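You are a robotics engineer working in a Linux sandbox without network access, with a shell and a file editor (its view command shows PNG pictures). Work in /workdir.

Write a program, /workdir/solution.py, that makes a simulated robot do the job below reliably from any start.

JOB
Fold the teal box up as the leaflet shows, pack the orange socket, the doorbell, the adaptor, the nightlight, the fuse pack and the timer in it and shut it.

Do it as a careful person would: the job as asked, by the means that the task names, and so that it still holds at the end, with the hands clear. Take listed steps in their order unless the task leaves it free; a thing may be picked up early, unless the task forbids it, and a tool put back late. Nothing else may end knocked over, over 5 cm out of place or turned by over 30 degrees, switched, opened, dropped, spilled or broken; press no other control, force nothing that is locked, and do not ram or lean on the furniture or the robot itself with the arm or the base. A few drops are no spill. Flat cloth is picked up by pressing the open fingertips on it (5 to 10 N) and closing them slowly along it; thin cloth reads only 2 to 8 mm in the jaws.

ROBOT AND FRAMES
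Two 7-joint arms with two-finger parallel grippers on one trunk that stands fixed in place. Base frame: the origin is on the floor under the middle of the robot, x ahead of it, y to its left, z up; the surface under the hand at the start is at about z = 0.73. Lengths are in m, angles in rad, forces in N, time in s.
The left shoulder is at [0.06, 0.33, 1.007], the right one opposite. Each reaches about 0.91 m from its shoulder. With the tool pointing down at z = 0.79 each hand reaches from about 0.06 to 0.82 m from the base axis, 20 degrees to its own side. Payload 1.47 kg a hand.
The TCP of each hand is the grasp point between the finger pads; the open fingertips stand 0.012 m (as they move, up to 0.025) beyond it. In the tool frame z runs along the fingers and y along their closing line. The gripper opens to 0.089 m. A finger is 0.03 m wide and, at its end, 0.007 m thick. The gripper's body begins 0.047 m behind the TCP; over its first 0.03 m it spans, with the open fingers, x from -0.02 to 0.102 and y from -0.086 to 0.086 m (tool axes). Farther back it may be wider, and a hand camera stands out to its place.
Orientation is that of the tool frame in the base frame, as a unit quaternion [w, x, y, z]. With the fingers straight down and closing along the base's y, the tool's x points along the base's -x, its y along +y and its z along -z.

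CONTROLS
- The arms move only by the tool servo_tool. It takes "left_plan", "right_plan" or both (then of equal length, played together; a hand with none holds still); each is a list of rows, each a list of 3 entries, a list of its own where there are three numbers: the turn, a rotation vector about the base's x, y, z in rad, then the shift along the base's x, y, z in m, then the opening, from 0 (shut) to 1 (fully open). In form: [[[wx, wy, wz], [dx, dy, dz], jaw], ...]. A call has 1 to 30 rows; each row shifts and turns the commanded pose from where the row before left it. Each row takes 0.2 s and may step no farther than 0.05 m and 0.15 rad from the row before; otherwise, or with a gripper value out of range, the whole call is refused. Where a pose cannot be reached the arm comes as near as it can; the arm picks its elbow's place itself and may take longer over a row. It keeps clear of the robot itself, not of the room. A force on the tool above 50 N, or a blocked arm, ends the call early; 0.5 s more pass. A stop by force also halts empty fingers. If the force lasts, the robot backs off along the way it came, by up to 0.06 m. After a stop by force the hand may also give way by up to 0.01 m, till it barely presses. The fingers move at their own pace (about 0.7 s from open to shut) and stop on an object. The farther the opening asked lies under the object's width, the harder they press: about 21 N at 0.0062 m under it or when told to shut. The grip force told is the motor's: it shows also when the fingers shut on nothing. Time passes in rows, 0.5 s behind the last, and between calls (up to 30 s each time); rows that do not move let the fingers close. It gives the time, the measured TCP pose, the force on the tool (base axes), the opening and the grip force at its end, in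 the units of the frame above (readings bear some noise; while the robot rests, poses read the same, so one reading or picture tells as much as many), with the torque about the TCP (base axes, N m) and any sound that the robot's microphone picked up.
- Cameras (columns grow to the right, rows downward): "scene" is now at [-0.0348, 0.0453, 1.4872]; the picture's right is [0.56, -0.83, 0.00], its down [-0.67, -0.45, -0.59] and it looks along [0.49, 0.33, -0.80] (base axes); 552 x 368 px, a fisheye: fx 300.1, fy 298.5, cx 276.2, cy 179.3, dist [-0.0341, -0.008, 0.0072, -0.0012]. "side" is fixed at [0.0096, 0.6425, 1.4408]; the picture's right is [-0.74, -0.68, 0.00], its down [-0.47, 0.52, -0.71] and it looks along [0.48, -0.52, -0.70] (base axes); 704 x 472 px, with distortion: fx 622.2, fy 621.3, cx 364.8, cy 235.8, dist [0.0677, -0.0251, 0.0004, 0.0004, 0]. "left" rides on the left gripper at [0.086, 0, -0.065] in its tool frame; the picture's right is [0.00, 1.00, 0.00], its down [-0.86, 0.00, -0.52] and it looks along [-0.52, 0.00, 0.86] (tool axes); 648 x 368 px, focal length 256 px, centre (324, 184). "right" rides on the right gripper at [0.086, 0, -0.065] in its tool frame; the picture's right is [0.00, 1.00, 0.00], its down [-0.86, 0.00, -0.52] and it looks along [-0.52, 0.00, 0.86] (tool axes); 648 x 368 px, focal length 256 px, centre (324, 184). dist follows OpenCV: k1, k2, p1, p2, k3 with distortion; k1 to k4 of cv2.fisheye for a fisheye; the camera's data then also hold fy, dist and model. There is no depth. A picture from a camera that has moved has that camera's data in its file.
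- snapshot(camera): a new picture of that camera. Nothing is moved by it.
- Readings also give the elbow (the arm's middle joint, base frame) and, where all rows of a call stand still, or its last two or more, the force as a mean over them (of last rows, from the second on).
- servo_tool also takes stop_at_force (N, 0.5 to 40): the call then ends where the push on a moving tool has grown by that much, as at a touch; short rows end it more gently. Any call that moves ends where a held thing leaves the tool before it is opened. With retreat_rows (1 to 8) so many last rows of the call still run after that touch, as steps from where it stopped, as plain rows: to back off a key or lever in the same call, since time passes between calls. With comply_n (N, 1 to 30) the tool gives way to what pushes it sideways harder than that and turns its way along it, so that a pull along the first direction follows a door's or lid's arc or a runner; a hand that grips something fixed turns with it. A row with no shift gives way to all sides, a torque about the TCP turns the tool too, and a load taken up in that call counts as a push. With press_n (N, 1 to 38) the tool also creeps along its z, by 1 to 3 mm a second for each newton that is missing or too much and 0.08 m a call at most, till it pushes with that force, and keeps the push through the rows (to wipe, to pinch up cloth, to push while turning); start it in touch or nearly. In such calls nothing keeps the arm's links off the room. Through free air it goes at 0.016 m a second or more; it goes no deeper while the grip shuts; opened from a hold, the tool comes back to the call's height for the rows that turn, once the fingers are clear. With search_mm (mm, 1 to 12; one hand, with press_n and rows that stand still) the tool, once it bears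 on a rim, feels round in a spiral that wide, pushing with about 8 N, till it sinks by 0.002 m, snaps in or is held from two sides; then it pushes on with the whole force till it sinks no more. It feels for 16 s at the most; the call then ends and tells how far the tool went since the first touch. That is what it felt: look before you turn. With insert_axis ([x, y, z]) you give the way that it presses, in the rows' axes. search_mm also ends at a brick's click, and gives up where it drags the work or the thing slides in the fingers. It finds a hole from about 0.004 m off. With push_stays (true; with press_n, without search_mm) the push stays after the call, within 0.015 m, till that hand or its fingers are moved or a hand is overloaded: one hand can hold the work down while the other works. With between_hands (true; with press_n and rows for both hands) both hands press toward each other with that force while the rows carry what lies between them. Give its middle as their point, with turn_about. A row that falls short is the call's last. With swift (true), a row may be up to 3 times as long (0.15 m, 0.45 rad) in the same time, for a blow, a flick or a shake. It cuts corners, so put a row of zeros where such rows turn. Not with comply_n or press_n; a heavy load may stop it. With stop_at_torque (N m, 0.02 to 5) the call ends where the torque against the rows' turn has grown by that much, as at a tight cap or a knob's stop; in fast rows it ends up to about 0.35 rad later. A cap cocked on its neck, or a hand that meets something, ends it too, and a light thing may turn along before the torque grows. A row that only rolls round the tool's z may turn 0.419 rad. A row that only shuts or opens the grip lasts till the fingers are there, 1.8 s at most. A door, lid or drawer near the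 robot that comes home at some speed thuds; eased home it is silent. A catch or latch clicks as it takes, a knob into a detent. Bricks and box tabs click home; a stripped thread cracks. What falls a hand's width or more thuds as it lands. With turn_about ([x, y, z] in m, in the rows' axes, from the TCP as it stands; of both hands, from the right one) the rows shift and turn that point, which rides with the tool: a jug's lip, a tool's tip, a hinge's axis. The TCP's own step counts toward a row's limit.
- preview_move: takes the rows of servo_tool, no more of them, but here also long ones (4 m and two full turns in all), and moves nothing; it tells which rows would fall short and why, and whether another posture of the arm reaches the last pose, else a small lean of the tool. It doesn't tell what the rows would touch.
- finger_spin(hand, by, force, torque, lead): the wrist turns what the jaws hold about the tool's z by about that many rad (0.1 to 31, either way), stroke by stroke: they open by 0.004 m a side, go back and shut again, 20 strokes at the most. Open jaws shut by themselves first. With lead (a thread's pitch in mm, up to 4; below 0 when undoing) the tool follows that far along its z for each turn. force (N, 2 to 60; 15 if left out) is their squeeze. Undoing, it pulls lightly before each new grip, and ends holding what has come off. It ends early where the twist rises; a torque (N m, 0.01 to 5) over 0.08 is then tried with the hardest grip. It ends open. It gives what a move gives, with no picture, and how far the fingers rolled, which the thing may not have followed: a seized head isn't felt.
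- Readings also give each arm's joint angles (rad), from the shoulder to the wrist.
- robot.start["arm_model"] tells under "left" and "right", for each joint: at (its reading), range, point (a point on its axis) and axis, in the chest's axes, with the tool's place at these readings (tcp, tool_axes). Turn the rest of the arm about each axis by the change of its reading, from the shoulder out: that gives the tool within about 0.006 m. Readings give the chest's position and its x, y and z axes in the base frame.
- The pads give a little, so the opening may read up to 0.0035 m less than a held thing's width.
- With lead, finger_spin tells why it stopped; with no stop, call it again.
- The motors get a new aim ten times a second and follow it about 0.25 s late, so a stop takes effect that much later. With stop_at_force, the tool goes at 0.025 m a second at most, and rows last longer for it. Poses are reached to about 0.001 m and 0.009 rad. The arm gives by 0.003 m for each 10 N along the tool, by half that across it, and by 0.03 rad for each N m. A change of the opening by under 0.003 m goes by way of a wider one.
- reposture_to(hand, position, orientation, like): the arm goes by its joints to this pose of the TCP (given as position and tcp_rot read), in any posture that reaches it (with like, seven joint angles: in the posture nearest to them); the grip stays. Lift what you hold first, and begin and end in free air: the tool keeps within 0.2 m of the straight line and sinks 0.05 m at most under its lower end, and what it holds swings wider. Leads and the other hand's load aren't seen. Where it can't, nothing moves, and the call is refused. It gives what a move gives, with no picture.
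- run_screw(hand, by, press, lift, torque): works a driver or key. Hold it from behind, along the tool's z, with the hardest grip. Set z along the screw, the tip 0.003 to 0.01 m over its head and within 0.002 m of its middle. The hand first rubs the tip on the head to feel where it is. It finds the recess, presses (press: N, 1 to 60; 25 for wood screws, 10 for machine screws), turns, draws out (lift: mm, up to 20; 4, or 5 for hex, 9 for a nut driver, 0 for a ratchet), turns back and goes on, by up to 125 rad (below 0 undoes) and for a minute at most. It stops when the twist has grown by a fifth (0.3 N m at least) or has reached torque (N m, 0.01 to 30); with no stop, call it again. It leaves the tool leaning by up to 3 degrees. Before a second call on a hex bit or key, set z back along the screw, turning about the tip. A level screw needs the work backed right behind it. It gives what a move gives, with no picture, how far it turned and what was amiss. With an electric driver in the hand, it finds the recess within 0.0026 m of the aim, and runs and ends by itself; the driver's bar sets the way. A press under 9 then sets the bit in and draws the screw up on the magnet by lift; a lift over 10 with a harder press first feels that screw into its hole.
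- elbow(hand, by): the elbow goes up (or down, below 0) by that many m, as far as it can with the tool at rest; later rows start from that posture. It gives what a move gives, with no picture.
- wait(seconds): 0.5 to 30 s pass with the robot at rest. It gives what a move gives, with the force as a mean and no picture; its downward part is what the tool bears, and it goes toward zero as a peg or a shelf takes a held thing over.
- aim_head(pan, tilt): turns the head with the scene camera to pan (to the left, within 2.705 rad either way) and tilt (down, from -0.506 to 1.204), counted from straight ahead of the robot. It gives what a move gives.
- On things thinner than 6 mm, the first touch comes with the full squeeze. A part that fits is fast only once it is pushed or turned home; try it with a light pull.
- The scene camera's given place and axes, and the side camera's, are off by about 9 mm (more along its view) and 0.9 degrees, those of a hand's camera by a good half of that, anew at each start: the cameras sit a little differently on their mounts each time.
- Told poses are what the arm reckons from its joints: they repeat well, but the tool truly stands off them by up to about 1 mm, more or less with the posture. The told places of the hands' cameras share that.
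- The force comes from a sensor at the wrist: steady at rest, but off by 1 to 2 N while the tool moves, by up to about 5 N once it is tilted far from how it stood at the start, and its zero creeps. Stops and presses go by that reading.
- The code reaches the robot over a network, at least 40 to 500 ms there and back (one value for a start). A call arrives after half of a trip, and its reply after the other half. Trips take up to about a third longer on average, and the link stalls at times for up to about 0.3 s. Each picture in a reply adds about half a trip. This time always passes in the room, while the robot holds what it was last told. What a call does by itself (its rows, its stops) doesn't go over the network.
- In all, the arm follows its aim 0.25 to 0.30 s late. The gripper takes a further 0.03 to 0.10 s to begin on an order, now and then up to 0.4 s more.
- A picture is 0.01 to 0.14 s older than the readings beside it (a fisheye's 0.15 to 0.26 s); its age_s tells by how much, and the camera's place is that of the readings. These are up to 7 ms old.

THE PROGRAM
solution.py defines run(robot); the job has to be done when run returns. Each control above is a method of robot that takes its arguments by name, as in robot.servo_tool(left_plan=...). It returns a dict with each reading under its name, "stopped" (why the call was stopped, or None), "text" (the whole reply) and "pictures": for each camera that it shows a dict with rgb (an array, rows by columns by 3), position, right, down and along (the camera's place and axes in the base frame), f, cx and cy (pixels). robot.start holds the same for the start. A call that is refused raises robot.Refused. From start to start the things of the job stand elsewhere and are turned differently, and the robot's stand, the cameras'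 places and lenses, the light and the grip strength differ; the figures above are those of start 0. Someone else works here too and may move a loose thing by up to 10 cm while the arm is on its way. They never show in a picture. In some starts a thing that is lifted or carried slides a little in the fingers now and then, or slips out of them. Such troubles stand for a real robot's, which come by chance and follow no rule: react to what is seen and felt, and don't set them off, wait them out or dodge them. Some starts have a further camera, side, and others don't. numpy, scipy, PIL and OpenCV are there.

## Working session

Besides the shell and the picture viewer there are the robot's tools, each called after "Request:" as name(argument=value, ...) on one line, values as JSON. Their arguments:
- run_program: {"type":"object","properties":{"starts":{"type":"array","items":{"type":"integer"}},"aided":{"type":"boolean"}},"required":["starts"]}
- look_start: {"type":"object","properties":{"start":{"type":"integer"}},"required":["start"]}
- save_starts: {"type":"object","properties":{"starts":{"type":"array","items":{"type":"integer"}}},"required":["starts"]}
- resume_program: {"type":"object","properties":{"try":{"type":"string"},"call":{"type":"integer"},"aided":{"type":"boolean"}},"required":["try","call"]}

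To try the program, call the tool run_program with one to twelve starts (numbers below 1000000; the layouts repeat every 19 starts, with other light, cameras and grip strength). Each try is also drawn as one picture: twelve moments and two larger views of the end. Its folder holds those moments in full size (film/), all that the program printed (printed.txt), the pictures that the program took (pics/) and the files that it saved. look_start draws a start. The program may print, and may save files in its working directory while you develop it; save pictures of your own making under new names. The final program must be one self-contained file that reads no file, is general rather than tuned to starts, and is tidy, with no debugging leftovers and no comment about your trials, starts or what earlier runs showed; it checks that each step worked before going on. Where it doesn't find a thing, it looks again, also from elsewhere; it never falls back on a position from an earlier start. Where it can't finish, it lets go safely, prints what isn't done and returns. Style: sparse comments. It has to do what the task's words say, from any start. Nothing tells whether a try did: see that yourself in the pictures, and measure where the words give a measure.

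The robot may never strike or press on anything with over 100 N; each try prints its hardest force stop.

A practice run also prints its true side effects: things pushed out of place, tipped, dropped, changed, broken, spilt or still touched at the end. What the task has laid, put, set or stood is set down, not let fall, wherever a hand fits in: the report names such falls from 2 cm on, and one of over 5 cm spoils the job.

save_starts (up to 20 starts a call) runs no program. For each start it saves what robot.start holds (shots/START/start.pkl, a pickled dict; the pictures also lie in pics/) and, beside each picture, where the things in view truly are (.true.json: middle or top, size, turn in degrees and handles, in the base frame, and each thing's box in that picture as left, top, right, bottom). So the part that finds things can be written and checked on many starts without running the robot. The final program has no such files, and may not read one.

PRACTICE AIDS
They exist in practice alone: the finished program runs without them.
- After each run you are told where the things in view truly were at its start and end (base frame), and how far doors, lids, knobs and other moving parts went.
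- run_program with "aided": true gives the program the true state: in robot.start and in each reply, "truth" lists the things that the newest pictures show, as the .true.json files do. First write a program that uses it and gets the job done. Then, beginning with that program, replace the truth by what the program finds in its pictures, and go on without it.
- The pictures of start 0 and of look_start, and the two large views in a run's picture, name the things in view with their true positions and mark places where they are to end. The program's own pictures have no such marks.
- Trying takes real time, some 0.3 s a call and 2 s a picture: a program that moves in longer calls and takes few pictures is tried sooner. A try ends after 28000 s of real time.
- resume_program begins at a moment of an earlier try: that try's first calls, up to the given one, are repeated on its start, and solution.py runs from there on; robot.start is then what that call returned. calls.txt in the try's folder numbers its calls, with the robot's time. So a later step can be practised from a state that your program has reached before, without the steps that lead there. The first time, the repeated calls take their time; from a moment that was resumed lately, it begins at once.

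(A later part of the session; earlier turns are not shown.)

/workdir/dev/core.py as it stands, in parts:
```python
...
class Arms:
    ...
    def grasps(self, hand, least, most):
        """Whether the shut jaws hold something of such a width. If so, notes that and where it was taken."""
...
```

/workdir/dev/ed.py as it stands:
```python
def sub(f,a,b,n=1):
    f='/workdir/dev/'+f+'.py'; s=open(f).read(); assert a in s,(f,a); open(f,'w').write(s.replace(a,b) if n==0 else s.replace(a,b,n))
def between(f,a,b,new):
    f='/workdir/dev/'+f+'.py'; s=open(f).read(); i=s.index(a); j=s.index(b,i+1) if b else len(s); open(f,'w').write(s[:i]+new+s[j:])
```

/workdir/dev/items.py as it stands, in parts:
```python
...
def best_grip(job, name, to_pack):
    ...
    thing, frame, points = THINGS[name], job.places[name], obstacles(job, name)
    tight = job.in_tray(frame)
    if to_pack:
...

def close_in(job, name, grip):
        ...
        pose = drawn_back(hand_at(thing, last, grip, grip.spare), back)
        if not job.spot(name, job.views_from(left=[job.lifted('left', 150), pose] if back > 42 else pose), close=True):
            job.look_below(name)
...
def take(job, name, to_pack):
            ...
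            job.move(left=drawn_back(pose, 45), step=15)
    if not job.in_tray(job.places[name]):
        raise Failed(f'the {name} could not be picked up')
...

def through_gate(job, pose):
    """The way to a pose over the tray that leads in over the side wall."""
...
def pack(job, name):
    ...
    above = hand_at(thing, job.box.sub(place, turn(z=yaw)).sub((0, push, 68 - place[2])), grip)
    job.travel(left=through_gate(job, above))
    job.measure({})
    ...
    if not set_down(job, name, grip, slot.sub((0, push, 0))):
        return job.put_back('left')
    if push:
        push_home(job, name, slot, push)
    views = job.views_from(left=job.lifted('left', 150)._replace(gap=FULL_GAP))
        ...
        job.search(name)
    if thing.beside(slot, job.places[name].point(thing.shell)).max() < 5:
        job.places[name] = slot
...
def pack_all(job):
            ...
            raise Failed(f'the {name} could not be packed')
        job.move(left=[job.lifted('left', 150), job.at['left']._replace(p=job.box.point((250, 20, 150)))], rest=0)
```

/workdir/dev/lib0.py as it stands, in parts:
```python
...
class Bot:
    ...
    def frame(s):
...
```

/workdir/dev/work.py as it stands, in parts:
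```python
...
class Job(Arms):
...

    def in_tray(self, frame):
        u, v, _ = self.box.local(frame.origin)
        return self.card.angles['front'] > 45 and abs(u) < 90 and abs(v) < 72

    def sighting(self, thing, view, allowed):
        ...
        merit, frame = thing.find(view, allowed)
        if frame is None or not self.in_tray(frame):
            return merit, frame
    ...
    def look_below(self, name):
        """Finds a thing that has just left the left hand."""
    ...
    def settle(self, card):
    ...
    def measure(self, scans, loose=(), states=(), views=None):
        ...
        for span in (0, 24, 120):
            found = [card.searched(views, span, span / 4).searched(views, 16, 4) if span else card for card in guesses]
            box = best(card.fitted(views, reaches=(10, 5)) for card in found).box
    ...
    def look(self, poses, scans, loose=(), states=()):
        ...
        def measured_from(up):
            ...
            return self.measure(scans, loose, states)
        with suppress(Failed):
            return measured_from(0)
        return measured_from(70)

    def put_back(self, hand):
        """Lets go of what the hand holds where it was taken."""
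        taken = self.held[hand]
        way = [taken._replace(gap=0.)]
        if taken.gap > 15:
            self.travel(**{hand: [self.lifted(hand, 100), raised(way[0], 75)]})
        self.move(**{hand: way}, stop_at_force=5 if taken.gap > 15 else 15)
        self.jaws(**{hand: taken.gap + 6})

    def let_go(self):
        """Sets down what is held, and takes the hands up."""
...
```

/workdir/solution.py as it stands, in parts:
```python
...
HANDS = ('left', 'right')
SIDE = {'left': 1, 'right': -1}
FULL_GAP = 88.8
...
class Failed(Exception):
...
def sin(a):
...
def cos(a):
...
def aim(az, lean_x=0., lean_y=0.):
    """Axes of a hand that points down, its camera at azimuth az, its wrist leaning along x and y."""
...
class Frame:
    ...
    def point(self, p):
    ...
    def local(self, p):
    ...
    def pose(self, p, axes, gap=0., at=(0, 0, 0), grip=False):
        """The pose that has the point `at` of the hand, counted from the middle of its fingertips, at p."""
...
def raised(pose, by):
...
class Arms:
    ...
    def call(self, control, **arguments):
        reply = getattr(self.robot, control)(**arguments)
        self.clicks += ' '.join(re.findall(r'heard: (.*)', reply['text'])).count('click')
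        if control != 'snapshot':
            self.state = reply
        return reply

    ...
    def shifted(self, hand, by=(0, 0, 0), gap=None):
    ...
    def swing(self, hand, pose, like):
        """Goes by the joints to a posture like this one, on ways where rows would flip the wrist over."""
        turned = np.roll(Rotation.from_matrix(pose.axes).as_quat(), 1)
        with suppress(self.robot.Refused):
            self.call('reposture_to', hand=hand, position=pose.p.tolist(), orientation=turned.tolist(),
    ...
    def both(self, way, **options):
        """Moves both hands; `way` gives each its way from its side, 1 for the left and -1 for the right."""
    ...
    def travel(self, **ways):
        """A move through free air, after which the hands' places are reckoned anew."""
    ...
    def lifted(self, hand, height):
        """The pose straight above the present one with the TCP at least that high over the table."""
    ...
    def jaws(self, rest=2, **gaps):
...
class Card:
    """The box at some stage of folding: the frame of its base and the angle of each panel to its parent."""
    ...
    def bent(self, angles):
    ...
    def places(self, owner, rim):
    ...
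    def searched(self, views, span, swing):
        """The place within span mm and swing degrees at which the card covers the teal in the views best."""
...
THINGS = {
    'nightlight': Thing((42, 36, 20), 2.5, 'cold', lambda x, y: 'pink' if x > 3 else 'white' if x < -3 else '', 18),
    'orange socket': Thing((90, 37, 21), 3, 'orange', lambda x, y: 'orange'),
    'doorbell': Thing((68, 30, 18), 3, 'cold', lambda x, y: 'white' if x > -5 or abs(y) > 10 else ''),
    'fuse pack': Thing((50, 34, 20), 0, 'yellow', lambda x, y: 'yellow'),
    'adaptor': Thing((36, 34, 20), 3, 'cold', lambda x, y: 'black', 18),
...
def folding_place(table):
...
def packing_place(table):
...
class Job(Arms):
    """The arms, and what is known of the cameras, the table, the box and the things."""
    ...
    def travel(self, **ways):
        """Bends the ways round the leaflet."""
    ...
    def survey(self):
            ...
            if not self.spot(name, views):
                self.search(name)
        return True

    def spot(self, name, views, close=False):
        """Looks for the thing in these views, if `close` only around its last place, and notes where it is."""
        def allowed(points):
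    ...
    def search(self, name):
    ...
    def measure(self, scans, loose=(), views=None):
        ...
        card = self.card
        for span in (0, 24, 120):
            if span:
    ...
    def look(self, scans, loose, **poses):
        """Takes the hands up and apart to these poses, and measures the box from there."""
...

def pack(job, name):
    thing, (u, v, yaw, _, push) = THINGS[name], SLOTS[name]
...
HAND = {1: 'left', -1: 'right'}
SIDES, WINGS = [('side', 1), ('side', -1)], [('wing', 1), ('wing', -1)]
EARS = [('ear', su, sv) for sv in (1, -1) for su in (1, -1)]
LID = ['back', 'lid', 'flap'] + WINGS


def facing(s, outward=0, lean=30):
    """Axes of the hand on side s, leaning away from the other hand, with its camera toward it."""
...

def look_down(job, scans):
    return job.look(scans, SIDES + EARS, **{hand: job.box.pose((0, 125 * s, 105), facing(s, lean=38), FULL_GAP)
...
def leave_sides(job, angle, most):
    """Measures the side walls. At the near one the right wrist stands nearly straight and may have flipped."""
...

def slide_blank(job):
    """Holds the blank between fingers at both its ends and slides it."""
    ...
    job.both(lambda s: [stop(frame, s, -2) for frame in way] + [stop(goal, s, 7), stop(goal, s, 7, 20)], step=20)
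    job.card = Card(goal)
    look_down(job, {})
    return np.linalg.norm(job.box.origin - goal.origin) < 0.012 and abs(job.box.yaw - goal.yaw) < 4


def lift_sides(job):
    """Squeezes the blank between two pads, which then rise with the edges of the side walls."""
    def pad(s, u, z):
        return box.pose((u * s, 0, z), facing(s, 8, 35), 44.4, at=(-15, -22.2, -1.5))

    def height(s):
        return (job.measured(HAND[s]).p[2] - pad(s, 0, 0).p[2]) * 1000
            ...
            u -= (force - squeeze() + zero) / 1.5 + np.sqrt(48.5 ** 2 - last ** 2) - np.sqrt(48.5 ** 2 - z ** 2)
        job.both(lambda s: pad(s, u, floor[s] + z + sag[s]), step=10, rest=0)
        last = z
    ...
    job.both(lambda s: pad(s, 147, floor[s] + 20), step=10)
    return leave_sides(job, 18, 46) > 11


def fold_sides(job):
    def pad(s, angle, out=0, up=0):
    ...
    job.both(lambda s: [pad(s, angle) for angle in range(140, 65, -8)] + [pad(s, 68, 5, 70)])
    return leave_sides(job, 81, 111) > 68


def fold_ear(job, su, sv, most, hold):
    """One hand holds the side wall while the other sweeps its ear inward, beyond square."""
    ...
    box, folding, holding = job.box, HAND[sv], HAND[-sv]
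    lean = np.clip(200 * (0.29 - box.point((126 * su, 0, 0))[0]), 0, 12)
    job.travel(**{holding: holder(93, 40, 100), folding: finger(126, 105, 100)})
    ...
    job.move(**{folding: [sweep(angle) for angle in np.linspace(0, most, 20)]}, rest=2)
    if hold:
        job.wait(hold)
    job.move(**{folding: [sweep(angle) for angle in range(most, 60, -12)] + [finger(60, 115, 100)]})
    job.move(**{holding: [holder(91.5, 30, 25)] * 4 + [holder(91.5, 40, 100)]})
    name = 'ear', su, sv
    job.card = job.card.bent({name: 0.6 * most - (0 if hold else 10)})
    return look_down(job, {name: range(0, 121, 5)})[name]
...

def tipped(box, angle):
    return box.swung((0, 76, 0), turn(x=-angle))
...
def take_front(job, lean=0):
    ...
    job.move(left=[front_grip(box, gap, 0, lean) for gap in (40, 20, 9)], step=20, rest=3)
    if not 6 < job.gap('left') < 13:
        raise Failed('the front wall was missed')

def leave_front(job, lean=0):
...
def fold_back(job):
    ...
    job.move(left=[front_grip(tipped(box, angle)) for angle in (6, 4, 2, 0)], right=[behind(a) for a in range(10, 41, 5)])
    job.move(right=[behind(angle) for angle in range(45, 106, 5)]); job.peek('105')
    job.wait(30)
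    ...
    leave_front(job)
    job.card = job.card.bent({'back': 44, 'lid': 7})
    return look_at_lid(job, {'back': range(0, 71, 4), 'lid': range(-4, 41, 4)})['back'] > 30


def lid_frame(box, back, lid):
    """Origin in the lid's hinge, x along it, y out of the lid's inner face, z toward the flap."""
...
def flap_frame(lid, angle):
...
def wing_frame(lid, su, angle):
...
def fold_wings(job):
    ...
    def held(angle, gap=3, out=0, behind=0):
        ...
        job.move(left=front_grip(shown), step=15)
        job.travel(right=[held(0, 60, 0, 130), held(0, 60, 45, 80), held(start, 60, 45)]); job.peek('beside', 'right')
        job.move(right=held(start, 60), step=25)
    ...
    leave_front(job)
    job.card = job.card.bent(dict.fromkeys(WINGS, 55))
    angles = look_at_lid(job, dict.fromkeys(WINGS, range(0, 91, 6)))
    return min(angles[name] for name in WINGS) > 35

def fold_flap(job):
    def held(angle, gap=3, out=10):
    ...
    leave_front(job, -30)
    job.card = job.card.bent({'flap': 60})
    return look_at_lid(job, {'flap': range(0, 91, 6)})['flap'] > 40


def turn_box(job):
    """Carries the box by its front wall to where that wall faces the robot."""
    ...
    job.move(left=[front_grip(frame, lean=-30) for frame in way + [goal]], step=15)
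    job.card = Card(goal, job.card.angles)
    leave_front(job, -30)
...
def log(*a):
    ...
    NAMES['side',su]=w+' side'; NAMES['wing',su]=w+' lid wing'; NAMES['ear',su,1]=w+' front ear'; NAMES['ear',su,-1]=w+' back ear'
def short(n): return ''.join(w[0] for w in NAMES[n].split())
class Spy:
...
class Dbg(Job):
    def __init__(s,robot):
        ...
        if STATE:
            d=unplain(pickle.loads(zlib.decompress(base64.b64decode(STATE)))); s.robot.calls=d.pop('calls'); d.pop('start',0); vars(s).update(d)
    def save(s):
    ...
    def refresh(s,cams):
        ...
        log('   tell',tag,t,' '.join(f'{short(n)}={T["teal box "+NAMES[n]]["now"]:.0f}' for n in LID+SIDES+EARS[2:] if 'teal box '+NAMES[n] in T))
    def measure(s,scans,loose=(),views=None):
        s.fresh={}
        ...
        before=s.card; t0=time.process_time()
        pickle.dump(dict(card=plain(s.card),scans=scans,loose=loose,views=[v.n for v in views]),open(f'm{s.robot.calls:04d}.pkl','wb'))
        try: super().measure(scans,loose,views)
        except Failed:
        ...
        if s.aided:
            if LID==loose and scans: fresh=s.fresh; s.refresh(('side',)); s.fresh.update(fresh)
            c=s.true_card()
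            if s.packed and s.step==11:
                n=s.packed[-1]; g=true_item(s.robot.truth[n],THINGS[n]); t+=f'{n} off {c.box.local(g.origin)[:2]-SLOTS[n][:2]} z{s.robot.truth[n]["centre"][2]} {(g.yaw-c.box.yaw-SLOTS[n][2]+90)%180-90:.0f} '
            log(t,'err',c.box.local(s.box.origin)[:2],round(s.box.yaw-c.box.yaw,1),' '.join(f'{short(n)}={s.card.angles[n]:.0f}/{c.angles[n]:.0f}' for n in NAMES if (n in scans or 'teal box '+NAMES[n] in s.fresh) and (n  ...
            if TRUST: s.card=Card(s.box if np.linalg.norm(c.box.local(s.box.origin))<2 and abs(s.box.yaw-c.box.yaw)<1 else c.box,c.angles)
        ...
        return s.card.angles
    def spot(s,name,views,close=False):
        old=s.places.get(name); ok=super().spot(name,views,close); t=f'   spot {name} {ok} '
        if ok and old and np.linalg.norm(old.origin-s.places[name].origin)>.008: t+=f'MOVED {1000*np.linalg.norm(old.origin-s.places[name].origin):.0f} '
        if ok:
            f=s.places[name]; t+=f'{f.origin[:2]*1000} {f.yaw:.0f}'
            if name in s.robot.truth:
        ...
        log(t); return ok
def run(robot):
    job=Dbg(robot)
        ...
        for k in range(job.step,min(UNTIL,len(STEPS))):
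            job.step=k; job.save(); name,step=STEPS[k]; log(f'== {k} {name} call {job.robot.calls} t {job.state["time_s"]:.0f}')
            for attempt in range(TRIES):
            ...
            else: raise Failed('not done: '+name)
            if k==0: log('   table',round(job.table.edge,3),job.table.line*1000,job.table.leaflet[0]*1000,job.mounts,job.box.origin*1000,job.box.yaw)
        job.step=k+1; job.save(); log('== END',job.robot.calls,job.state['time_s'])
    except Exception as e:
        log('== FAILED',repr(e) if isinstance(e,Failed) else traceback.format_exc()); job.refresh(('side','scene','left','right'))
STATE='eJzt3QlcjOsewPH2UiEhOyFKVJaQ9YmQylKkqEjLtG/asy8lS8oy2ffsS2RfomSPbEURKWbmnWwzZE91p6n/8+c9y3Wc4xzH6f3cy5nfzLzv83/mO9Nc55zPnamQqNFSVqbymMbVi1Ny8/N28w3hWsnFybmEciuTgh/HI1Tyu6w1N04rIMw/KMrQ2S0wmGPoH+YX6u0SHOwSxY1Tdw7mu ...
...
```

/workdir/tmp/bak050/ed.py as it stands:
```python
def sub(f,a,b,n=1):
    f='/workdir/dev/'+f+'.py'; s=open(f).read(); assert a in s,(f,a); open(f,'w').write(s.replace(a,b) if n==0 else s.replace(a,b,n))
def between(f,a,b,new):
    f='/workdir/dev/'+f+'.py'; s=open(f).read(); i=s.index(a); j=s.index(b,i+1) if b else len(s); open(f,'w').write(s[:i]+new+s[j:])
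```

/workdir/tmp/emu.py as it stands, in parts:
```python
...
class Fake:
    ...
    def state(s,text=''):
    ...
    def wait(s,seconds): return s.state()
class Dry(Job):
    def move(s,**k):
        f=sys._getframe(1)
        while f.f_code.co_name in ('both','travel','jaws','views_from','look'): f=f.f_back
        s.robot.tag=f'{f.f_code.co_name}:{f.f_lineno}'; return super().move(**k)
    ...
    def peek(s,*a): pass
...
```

```bash
cd /workdir && grep -h 'fold_front' runs/050_start*/log.txt | grep -o '|r .*' | grep -o ' g[0-9.]* ' | sort | uniq -c | sort -k2 | head -12 | tr '\n' ' '; python3 - <<'E'
import sys; sys.path.insert(0,'dev')
from ed import *
# core
sub('core',"""        reply = getattr(self.robot, control)(**arguments)
""","""        try:
            reply = getattr(self.robot, control)(**arguments)
        except self.robot.Refused as refusal:
            raise Failed(f'a call was refused: {refusal}') from None
""")
sub('core',"with suppress(self.robot.Refused):","with suppress(Failed):")
# work
sub('work',"""    def in_tray(self, frame):
        u, v, _ = self.box.local(frame.origin)
        return self.card.angles['front'] > 45 and abs(u) < 90 and abs(v) < 72
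""","""    def in_tray(self, point):
        u, v, _ = self.box.local(point)
        return self.card.angles['front'] > 45 and abs(u) < 90 and abs(v) < 72

    def way_to(self, pose, height):
        \"\"\"A way for the left hand, at least that high. It enters and leaves the tray clear of the lid.\"\"\"
        def gate(like, level):
            return like._replace(p=np.append(self.box.point((250, 20, 0))[:2], level.p[2]))
        inside = self.in_tray(self.at['left'].p)
        start = self.lifted('left', max(height, 100 * inside))
        if inside == self.in_tray(pose.p):
            return [start, pose]
        return [start, gate(start, start), pose] if inside else [start, gate(pose, start), gate(pose, pose), pose]
""")
sub('work',"if frame is None or not self.in_tray(frame):","if frame is None or not self.in_tray(frame.origin):")
sub('work',"card.searched(views, span, span / 4).searched(views, 16, 4) if span else card for card in guesses]","card.searched(views, span, swing).searched(views, 16, 4) if span else card for card in guesses]")
sub('work',"for span in (0, 24, 120):","for span, swing in ((0, 0), (24, 6), (120, 60)):")
sub('work',"""        with suppress(Failed):
            return measured_from(0)
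        return measured_from(70)
""","""        for up in (0, 60):
            with suppress(Failed):
                return measured_from(up)
        return measured_from(120)
""")
sub('work',"""        way = [taken._replace(gap=0.)]
        if taken.gap > 15:
            self.travel(**{hand: [self.lifted(hand, 100), raised(way[0], 75)]})
        self.move(**{hand: way}, stop_at_force=5 if taken.gap > 15 else 15)
        self.jaws(**{hand: taken.gap + 6})
""","""        pose, is_card = taken._replace(gap=0.), taken.gap < 15
        if not is_card:
            self.travel(left=self.way_to(raised(pose, 65), 70))
        self.move(**{hand: pose}, stop_at_force=15 if is_card else 5)
        self.jaws(**{hand: taken.gap + 6})
""")
sub('work',"""                self.search(name)
        return True
""","""                self.search(name)

    def surveyed(self):
        return len(self.places) == len(THINGS)
""")
# items
sub('items',"tight = job.in_tray(frame)","tight = job.in_tray(frame.origin)")
sub('items',"job.in_tray(job.places[name])","job.in_tray(job.places[name].origin)",0)
sub('items',"left=[job.lifted('left', 150), pose] if back > 42 else pose","left=job.way_to(pose, 150) if back > 42 else pose")
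between('items',"def through_gate","def pack(job","")
sub('items',"job.travel(left=through_gate(job, above))","job.travel(left=job.way_to(above, 70))")
sub('items',".max() < 5:",".max() < 6:")
sub('items',"""        job.move(left=[job.lifted('left', 150), job.at['left']._replace(p=job.box.point((250, 20, 150)))], rest=0)
""","")
sub('items',"""        job.put_back('left')
""" if 0 else "        return job.put_back('left')\n","""        job.put_back('left')
        return job.look_below(name)
""")
# fold
between('fold',"def look_down","def slide_blank",'''def look_down(job, scans, *states):
    return job.look({hand: job.box.pose((0, 125 * s, 105), facing(s, lean=38), FULL_GAP) for s, hand in HAND.items()},
                    scans, SIDES + EARS, states)


''')
sub('fold',"""    job.card = Card(goal)
    look_down(job, {})
    return np.linalg.norm(job.box.origin - goal.origin) < 0.012 and abs(job.box.yaw - goal.yaw) < 4
""","""    job.card = Card(goal)


def stands_at(job, goal):
    return np.linalg.norm(job.box.origin - goal.origin) < 0.014 and abs(job.box.yaw - goal.yaw) < 5


def blank_placed(job):
    look_down(job, {})
    return stands_at(job, folding_place(job.table))
""")
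sub('fold',"job.both(lambda s: pad(s, u, floor[s] + z + sag[s]), step=10, rest=0)","job.both(lambda s: pad(s, max(u, 112), floor[s] + z + sag[s]), step=10, rest=0)")
sub('fold',"    return leave_sides(job, 18, 46) > 11\n","")
sub('fold',"    return leave_sides(job, 81, 111) > 68\n",'''

def sides_stand(job, usual, least):
    """At the near side wall the right wrist stands nearly straight and may have flipped, so it is swung back."""
    job.move(left=job.lifted('left', 130), right=job.lifted('right', 130))
    job.swing('right', job.box.pose((0, -150, 130), facing(-1, lean=38)), (15, 0, 0, 145, 60, 42, -123))
    angles = look_down(job, dict.fromkeys(SIDES, range(0, usual + 30, 5)), dict.fromkeys(SIDES, usual))
    return min(angles[name] for name in SIDES) > least
''')
sub('fold',"def fold_ear(job, su, sv, most, hold):","def fold_ear(job, su, sv):")
sub('fold',"""    lean = np.clip(200 * (0.29""","""    most = (150 if sv > 0 else 160) + 5 * (job.card.angles['ear', su, sv] > 45)
    lean = np.clip(200 * (0.29""")
sub('fold',"""    if hold:
        job.wait(hold)
""","""    if sv < 0:
        job.wait(15)
""")
between('fold',"    name = 'ear', su, sv\n","def tipped",'''

def ear_in(job, su, sv):
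    """A front ear has to stay a little short of square, a back ear a little beyond."""
    name, (usual, least) = ('ear', su, sv), (77, 62) if sv > 0 else (96, 89)
    return look_down(job, {name: range(0, 121, 5)}, {name: usual})[name] > least


def side_grip(box, u, v, z, gap=3, **how):
    return box.pose((u, v, z), aim(-90, 0, -22), gap, **how)


def inner_tip(box, v, z, gap, lean=0, **how):
    """The left hand with the tip of the finger on the tray's side at this place."""
    return box.pose((0, v, z), aim(0, 0, lean), gap, at=(0, gap / 2, 0), **how)


def roll_front(job):
    """Raises the front wall from below, rolls it over the ears and pinches the inner wall against it."""
    def knuckle(v, z, lean=30):
        return box.pose((0, v, z), aim(0, 0, lean), at=(0, 13, -13.3))

    def behind(angle):
        lean, share = np.interp(angle, [45, 100], [30, 10]), np.interp(angle, [45, 70], [0, 1])
        edge = knuckle(74.5 + 97 * cos(angle), 1.5 + 97 * sin(angle), lean)
        face = box.pose((0, 74.5 + 80 * cos(angle) + 1.5 * sin(angle), 1.5 + 80 * sin(angle) - 1.5 * cos(angle)),
                        aim(0, 0, lean), at=(0, 7, 0.7))
        return edge._replace(p=edge.p + share * (face.p - edge.p))
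    box, job.clicks = job.box, 0
    holder, tip = partial(side_grip, box), partial(inner_tip, box)
    job.travel(right=[box.pose((60, -130, 130), aim(-90), 40), holder(93, -32, 120, 40)],
               left=[box.pose((0, 190, 130), aim(0)), knuckle(190, 80)])
    job.move(right=[holder(93, -22, 50, 40), holder(91.5, -22, 25, 40)], left=knuckle(190, 21), step=20)
    job.move(right=holder(91.5, -22, 25, grip=True), rest=3)
    job.grasps('right', 1.2, 6)
    job.move(right=holder(88.5, -22, 60, grip=True), step=15)
    job.move(left=behind(12), step=8)
    job.move(left=[behind(angle) for angle in range(16, 45, 4)], right=holder(91.5, -22, 25, grip=True), step=8)
    job.held.clear()
    job.move(left=[behind(angle) for angle in range(50, 101, 5)])
    job.move(left=[tip(58, 78, 0, 8), tip(50, 72, 0, 6), tip(44, 65, 0, 3), tip(40, 58, 0), tip(39, 56, 0, -3)])
    job.move(left=[tip(39, 56, gap, -3) for gap in range(8, 57, 8)], rest=2)
    job.move(left=[tip(39, 51, 56), tip(39, 45, 56)])
    job.move(left=[tip(39, 43, 45), tip(40, 38, 41), tip(42, 32, 38)])
    job.move(left=[tip(45, 26, 35), tip(47, 20, 32), tip(48, 13, 32), tip(49, 7, 32)])
    job.move(left=[tip(52, 7.5, 26), tip(55, 8, 21, grip=True)], rest=4)
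    for k in range(1, 5):
        job.move(left=tip(55 + 2 * k, 8 + k, 21 - 2 * k, grip=True), rest=3)
    if not 6 < job.gap('left') < 12:
        raise Failed('the inner wall does not close against the front wall')


def fold_front(job):
    """Light strokes down the double wall push its tabs into their slots, where they click."""
    def astride(z, gap):
        return inner_tip(job.box, 65.3, z, 9)._replace(gap=gap)
    if job.card.angles['top'] > 45 and job.card.angles['front'] > 80:
        take_front(job)
    else:
        roll_front(job)
    for squeeze in (7.5, 7, 6):
        if job.clicks < 2:
            job.move(left=[astride(12, 18)] * 3 + [astride(22, 18), astride(22, 13), astride(22, squeeze)], step=8, rest=4)
            job.move(left=astride(8, squeeze), step=2, rest=3)
            job.jaws(left=18)
    job.jaws(left=40, right=40, rest=3)
    job.move(left=job.shifted('left', (0, 0, 60)), right=job.lifted('right', 145))


def front_locked(job):
    locked = {'front': 89.5, 'top': 82, 'inner': 97, **dict.fromkeys(SIDES + EARS[:2], 89)}
    poses = {hand: job.box.pose((0, v, 130), aim(90 * SIDE[hand]), FULL_GAP) for hand, v in zip(HANDS, (100, -130))}
    angles = job.look(poses, {'front': range(0, 96, 5)}, SIDES + EARS[2:], (locked, {'front': 45, 'top': 60, 'inner': 50}))
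    return angles['front'] > 85 and angles['top'] > 70 and job.clicks > 0


def look_at_lid(job, scans, state, v=-170):
    return job.look({'left': job.box.pose((0, 80, 160), aim(90, 0, 20), FULL_GAP),
                     'right': job.box.pose((50, v, 250), aim(0), FULL_GAP)}, scans, states=(state,))


''')
sub('fold',"    if not 6 < job.gap('left') < 13:\n        raise Failed('the front wall was missed')","    if not job.grasps('left', 6, 13):\n        raise Failed('the front wall was missed')")
sub('fold',"; job.peek('105')","")
sub('fold',"; job.peek('beside', 'right')","")
sub('fold',"""    job.card = job.card.bent({'back': 44, 'lid': 7})
    return look_at_lid(job, {'back': range(0, 71, 4), 'lid': range(-4, 41, 4)})['back'] > 30
""","""

def back_up(job):
    return look_at_lid(job, {'back': range(0, 71, 4), 'lid': range(-4, 41, 4)}, {'back': 44, 'lid': 7})['back'] > 30
""")
sub('fold',"""    job.card = job.card.bent(dict.fromkeys(WINGS, 55))
    angles = look_at_lid(job, dict.fromkeys(WINGS, range(0, 91, 6)))
""","""

def wings_in(job):
    angles = look_at_lid(job, dict.fromkeys(WINGS, range(0, 91, 6)), dict.fromkeys(WINGS, 55))
""")
sub('fold',"""    job.card = job.card.bent({'flap': 60})
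    return look_at_lid(job, {'flap': range(0, 91, 6)})['flap'] > 40
""","""

def flap_in(job):
    return look_at_lid(job, {'flap': range(0, 91, 6)}, {'flap': 60}, -260)['flap'] > 40
""")
between('fold',"    job.card = Card(goal, job.card.angles)",None,'''    job.settle(Card(goal, job.card.angles))
    leave_front(job, -30)


def look_across(job, scans, loose=(), states=()):
    return job.look({hand: job.box.pose((170 * s, 0, 180), aim(90 - 90 * s), FULL_GAP) for s, hand in HAND.items()},
                    scans, loose, states)


def box_turned(job):
    look_across(job, {})
    return stands_at(job, packing_place(job.table))


def all_packed(job):
    look_across(job, {})
    return len(job.packed) == len(THINGS)


def lower_lid(job):
    """Each hand pushes a wing beyond square and, with the lid's edge in its fork, leads it into the tray."""
    def fork(su, lid_angle, wing=99, off=0, up=0):
        lid = lid_frame(box, min(89, back + (lid_angle - first) * 0.8), lid_angle)
        axes = aim(90 - su * np.interp(lid_angle, [51, 110], [125, 120]), 18 * su,
                   np.interp(lid_angle, [51, 110, 160], [-23, 0, 8]))
        gap = np.interp(lid_angle, [51, 65, 80, 125, 145, 162], [39, 32, 30, 31, 38, 40])
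        gap += np.interp(lid_angle - first, [0, 14], [12, 0]) + off / 2
        p = wing_frame(lid, su, wing).point((su * (87 + np.interp(lid_angle, [145, 162], [24, 14])), -1.5, 100))
        return box.pose(box.local(p) + (su * off, 0, up), axes, gap, at=(-16, -su * gap / 2, 0))
    if job.box.origin[0] < packing_place(job.table).origin[0] - 0.03:
        turn_box(job)
        look_across(job, {})
    box, back = job.box, job.card.angles['back']
    first = back + job.card.angles['lid']
    job.travel(**{hand: [fork(s, first, 55, 40, 110), fork(s, first, 55, 40)] for s, hand in HAND.items()})
    job.both(lambda s: [fork(s, first, wing) for wing in np.linspace(55, 99, 8)], step=8, rest=2)
    job.both(lambda s: [fork(s, angle) for angle in np.linspace(first, 126, 21)[1:]], rest=2)
    if job.both(lambda s: [fork(s, angle) for angle in range(129, 163, 3)], stop_at_force=8):
        job.both(lambda s: [fork(s, angle) for angle in range(130, 79, -5)] + [fork(s, 80, 55), fork(s, 80, 55, 40)], step=15)
        raise Failed('a wing does not go into the tray')
    job.wait(20)
    job.both(lambda s: [fork(s, 162, off=6, up=up) for up in (0, 8, 16)] + [fork(s, 162, off=30, up=70)], step=8)


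def lid_beyond(job, least):
    """Whether the lid has come round by more than that from lying flat; at 180 degrees it is shut."""
    states = [{'back': back, 'lid': lid, 'flap': flap, **dict.fromkeys(WINGS, wing)}
              for back, lid, flap, wing in ((45, 20, 61, 56), (90, 63, 61, 88), (88, 91, 88, 88))]
    angles = look_across(job, {'lid': range(0, 96, 5)}, ['back'], states)
    return angles['back'] + angles['lid'] > least


def tuck_flap(job):
    """The right hand holds the lid ajar and backs the box, the left bends the flap in and presses the lid down."""
    def brace(ajar, off=0):
        top, foot = box.local(lid_frame(box, 90, 180 - ajar).point((0, -1.5, 68))), np.array([0, -76.5 - off, 28])
        d = top - foot
        return box.pose((top + foot) / 2, aim(180, 0, -np.degrees(np.arctan2(d[2], d[1]))), min(np.linalg.norm(d), FULL_GAP))

    def tuck(ajar, angle, off=0):
        flap = flap_frame(lid_frame(box, 90, 180 - ajar), angle)
        axes = aim(90, 20, np.interp(angle, [60, 100], [35, 18]))
        return box.pose(box.local(flap.point((0, -1.5 - off, 19))), axes, at=(-16, 0, 0))

    def top(z, u=0):
        return box.pose((u, 48, z), aim(90))
    if job.card.angles['back'] + job.card.angles['lid'] < 135:
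        lower_lid(job)
        if not lid_beyond(job, 135):
            raise Failed('the lid does not stay down')
    box = job.box
    above = brace(30, 6)
    job.travel(left=box.pose((40, 110, 190), aim(90, 20, 30)),
               right=[above._replace(p=above.p + (0, -0.05, 0.13)), raised(above, 50)])
    job.swing('left', job.at['left'], (112, -50, -57, 160, -73, 54, -57))
    job.move(right=[above, brace(27, 3), brace(24), brace(22)], step=8)
    job.move(left=[tuck(22, 60, 25)] + [tuck(22, angle) for angle in range(60, 113, 4)], step=15, rest=3)
    job.move(left=[tuck(ajar, 112) for ajar in range(20, 12, -2)], right=[brace(ajar) for ajar in range(20, 12, -2)], rest=2)
    away = tuck(14, 112)._replace(p=tuck(14, 112).p + box.axes @ (0, 0.025, 0.008))
    job.move(left=[tuck(14, 100), tuck(14, 88), away], step=4)
    job.move(left=[raised(away, 50), top(100), top(84)])
    job.move(left=top(52), step=4, rest=3)
    job.wait(30)
    job.move(left=[top(57), top(120), top(140, 130)], step=12,
             right=[job.shifted('right', box.axes @ by) for by in ((0, -12, 12), (0, -30, 100), (-130, -30, 120))])
''')
sub('fold',"LID = ['back', 'lid', 'flap'] + WINGS\n","")
open('dev/main.py','w').write('''

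STEPS = (('look over the table', Job.survey, Job.surveyed),
         ('clear a space', clear_space, space_cleared),
         ('slide the blank there', slide_blank, blank_placed),
         ('lift the side walls', lift_sides, partial(sides_stand, usual=18, least=11)),
         ('fold the side walls up', fold_sides, partial(sides_stand, usual=81, least=68)),
         *((f'fold the {end} ear on the {side} side in', partial(fold_ear, su=su, sv=sv), partial(ear_in, su=su, sv=sv))
           for end, sv in (('front', 1), ('back', -1)) for side, su in (('far', 1), ('near', -1))),
         ('fold and lock the front wall', fold_front, front_locked),
         ('fold the back wall up', fold_back, back_up),
         ('fold the wings of the lid', fold_wings, wings_in),
         ('fold the flap', fold_flap, flap_in),
         ('turn the box', turn_box, box_turned),
         ('pack the things', pack_all, all_packed),
         ('lower the lid', lower_lid, partial(lid_beyond, least=135)),
         ('tuck the flap in', tuck_flap, partial(lid_beyond, least=174)))


def carry_out(job, name, act, check):
    for attempt in range(4):
        try:
            act(job)
        except Failed as trouble:
            print(f'Trouble while trying to {name}: {trouble}')
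            job.let_go()
        if check(job):
            return
    raise Failed(f'four attempts to {name} have failed')


def run(robot):
    job = Job(robot)
    for done, step in enumerate(STEPS):
        try:
            carry_out(job, *step)
        except Failed as trouble:
            job.let_go()
            print(f'Stopped: {trouble}. Not done: ' + ', '.join(name for name, *_ in STEPS[done:]))
            return
    print('The box is folded, packed and shut.')
''')
# dbg
sub('dbg',"def short(n)","LID=['back','lid','flap']+WINGS\ndef short(n)")
sub('dbg',"def measure(s,scans,loose=(),views=None):","def measure(s,scans,loose=(),states=(),views=None):")
sub('dbg',"scans=scans,loose=loose,views","scans=scans,loose=loose,states=states,views")
sub('dbg',"super().measure(scans,loose,views)","super().measure(scans,loose,states,views)")
sub('dbg',"            if LID==loose and scans: fresh=s.fresh; s.refresh(('side',)); s.fresh.update(fresh)\n","")
between('dbg',"            if s.packed and s.step==11:","            log(t,'err'","")
sub('dbg',"def spot(s,name,views,close=False):","def spot(s,name,views,close=False,least=.83):")
sub('dbg',"super().spot(name,views,close)","super().spot(name,views,close,least)")
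sub('dbg',"t+=f'{f.origin[:2]*1000} {f.yaw:.0f}'","t+=f'{f.origin[:2]*1000} {f.yaw:.0f}'+(f' tray{s.box.local(f.origin)}' if s.in_tray(f.origin) else '')")
between('dbg',"            job.step=k; job.save(); name,step","            if k==0:","""            job.step=k; job.save(); name,act,check=STEPS[k]; log(f'== {k} {name} call {job.robot.calls} t {job.state["time_s"]:.0f}')
            def checked(job):
                ok=check(job)
                if not ok: log('   NOT DONE')
                return ok
            carry_out(job,name,act,checked)
""")
sub('dbg',"def run(robot):","def print(*a,p=print,**k):\n    p(*a,**k)\n    if not k: log('   PRINT',*a)\ndef run(robot):")
sub('dbg',"job.refresh(('side','scene','left','right'))","job.refresh(('side','scene','left','right')); job.let_go()")
sub('dbg',"('both','travel','jaws','views_from','look')","('both','travel','jaws','views_from','look','measured_from')")
sub('dbg',"d.pop('start',0); vars(s).update(d)","d.pop('start',0); vars(s).update(d); s.step=globals().get('STEP',s.step)")
E
dev/mk; sed -n 90,120p tmp/emu.py; python3 -m pyflakes solution.py 2>&1 | head
```

```text
      4  g2.6        4  g2.7       10  g2.8        6  g2.9        3  g3.1        2  g3.2        2  g3.3        3  g3.5        2  g3.6        4  g39.6        4  g39.7        4  g39.8              for (tag,h),q in last.items(): print(k,tag,h,q.round().astype(int))
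        r=report(j.robot.rec,j.table)
        if r: out+=f' [{k} {r}]'
    return out+f' e{j.robot.elbows} c{j.robot.calls} r{j.robot.nrows} dev{j.robot.dev:.0f}'
if __name__=='__main__':
    from multiprocessing import Pool
    ns=list(map(int,sys.argv[1:])) or sorted(int(os.path.basename(f)[:-4]) for f in glob.glob('tmp/states/*.pkl'))
    with Pool(2,maxtasksperchild=1) as p:
        for l in p.imap(one,ns): print(l,flush=True)
python3.13: No module named pyflakes
```

```bash
cd /workdir; ls; ls dev tmp | head -100; wc -l dev/*.py; cat dev/mk
```

```text
__pycache__
dev
pics
runs
shots
solution.py
start0
tmp
dev:
L
cam.py
core.py
dbg.py
e1.py
e2.py
ed.py
fold.py
ghost.py
items.py
lib0.py
lid.py
lid_old.py
main.py
mk
s1.py
see.py
show.py
table.py
things.py
v.py
work.py

tmp:
R.pkl
a.png
b.png
bak050
chain.py
dry.py
emu.py
fam.py
fold_050.py
fork.py
g.py
ik.py
layout.py
leaflets.pkl
m.py
o2.py
ortho.py
ov.py
plan.py
plan0.png
plan1.png
plan2.py
scenes0.png
scenes12.png
scenes18.png
scenes6.png
solution_dbg_prev.py
states
t1.py
t10.py
t11.py
t12.py
t13.py
t14.py
t15.py
t16.py
t17.py
t18.py
t2.py
t3.py
t4.py
t5.py
t6.py
t7.py
t8.py
t9.py
tiles.pkl
tr.py
x1.py
    14 dev/cam.py
   264 dev/core.py
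   130 dev/dbg.py
    14 dev/e1.py
    11 dev/e2.py
     4 dev/ed.py
   404 dev/fold.py
    21 dev/ghost.py
   255 dev/items.py
    92 dev/lib0.py
   188 dev/lid.py
   139 dev/lid_old.py
    41 dev/main.py
   196 dev/s1.py
   274 dev/see.py
    23 dev/show.py
    39 dev/table.py
   115 dev/things.py
    20 dev/v.py
   167 dev/work.py
  2411 total
#!/usr/bin/env python3
"""mk [from=RUN:STEP] [until=N] [trust=0|1] [peek=0|1] [tries=N]"""
import sys,glob,base64,zlib,pickle,os
os.chdir('/workdir')
o=dict(a.split('=') for a in sys.argv[1:]); state=''
if 'from' in o:
    r,k=o['from'].split(':'); d=glob.glob(f'runs/{r}*')[0] if not os.path.isdir('runs/'+r) else 'runs/'+r
    raw=open(f'{d}/state{k}.pkl','rb').read(); state=base64.b64encode(zlib.compress(raw)).decode(); print(d,'call',pickle.loads(raw)['calls'])
src=''.join(open(f'dev/{n}.py').read() for n in 'core see things table work items fold main dbg'.split())
src+=f"STATE={state!r}\nUNTIL={o.get('until',99)}\nTRUST={o.get('trust',0)}\nPEEK={o.get('peek',0)}\nTRIES={o.get('tries',2)}\n"
open('solution.py','w').write(src); compile(src,'solution.py','exec')
```

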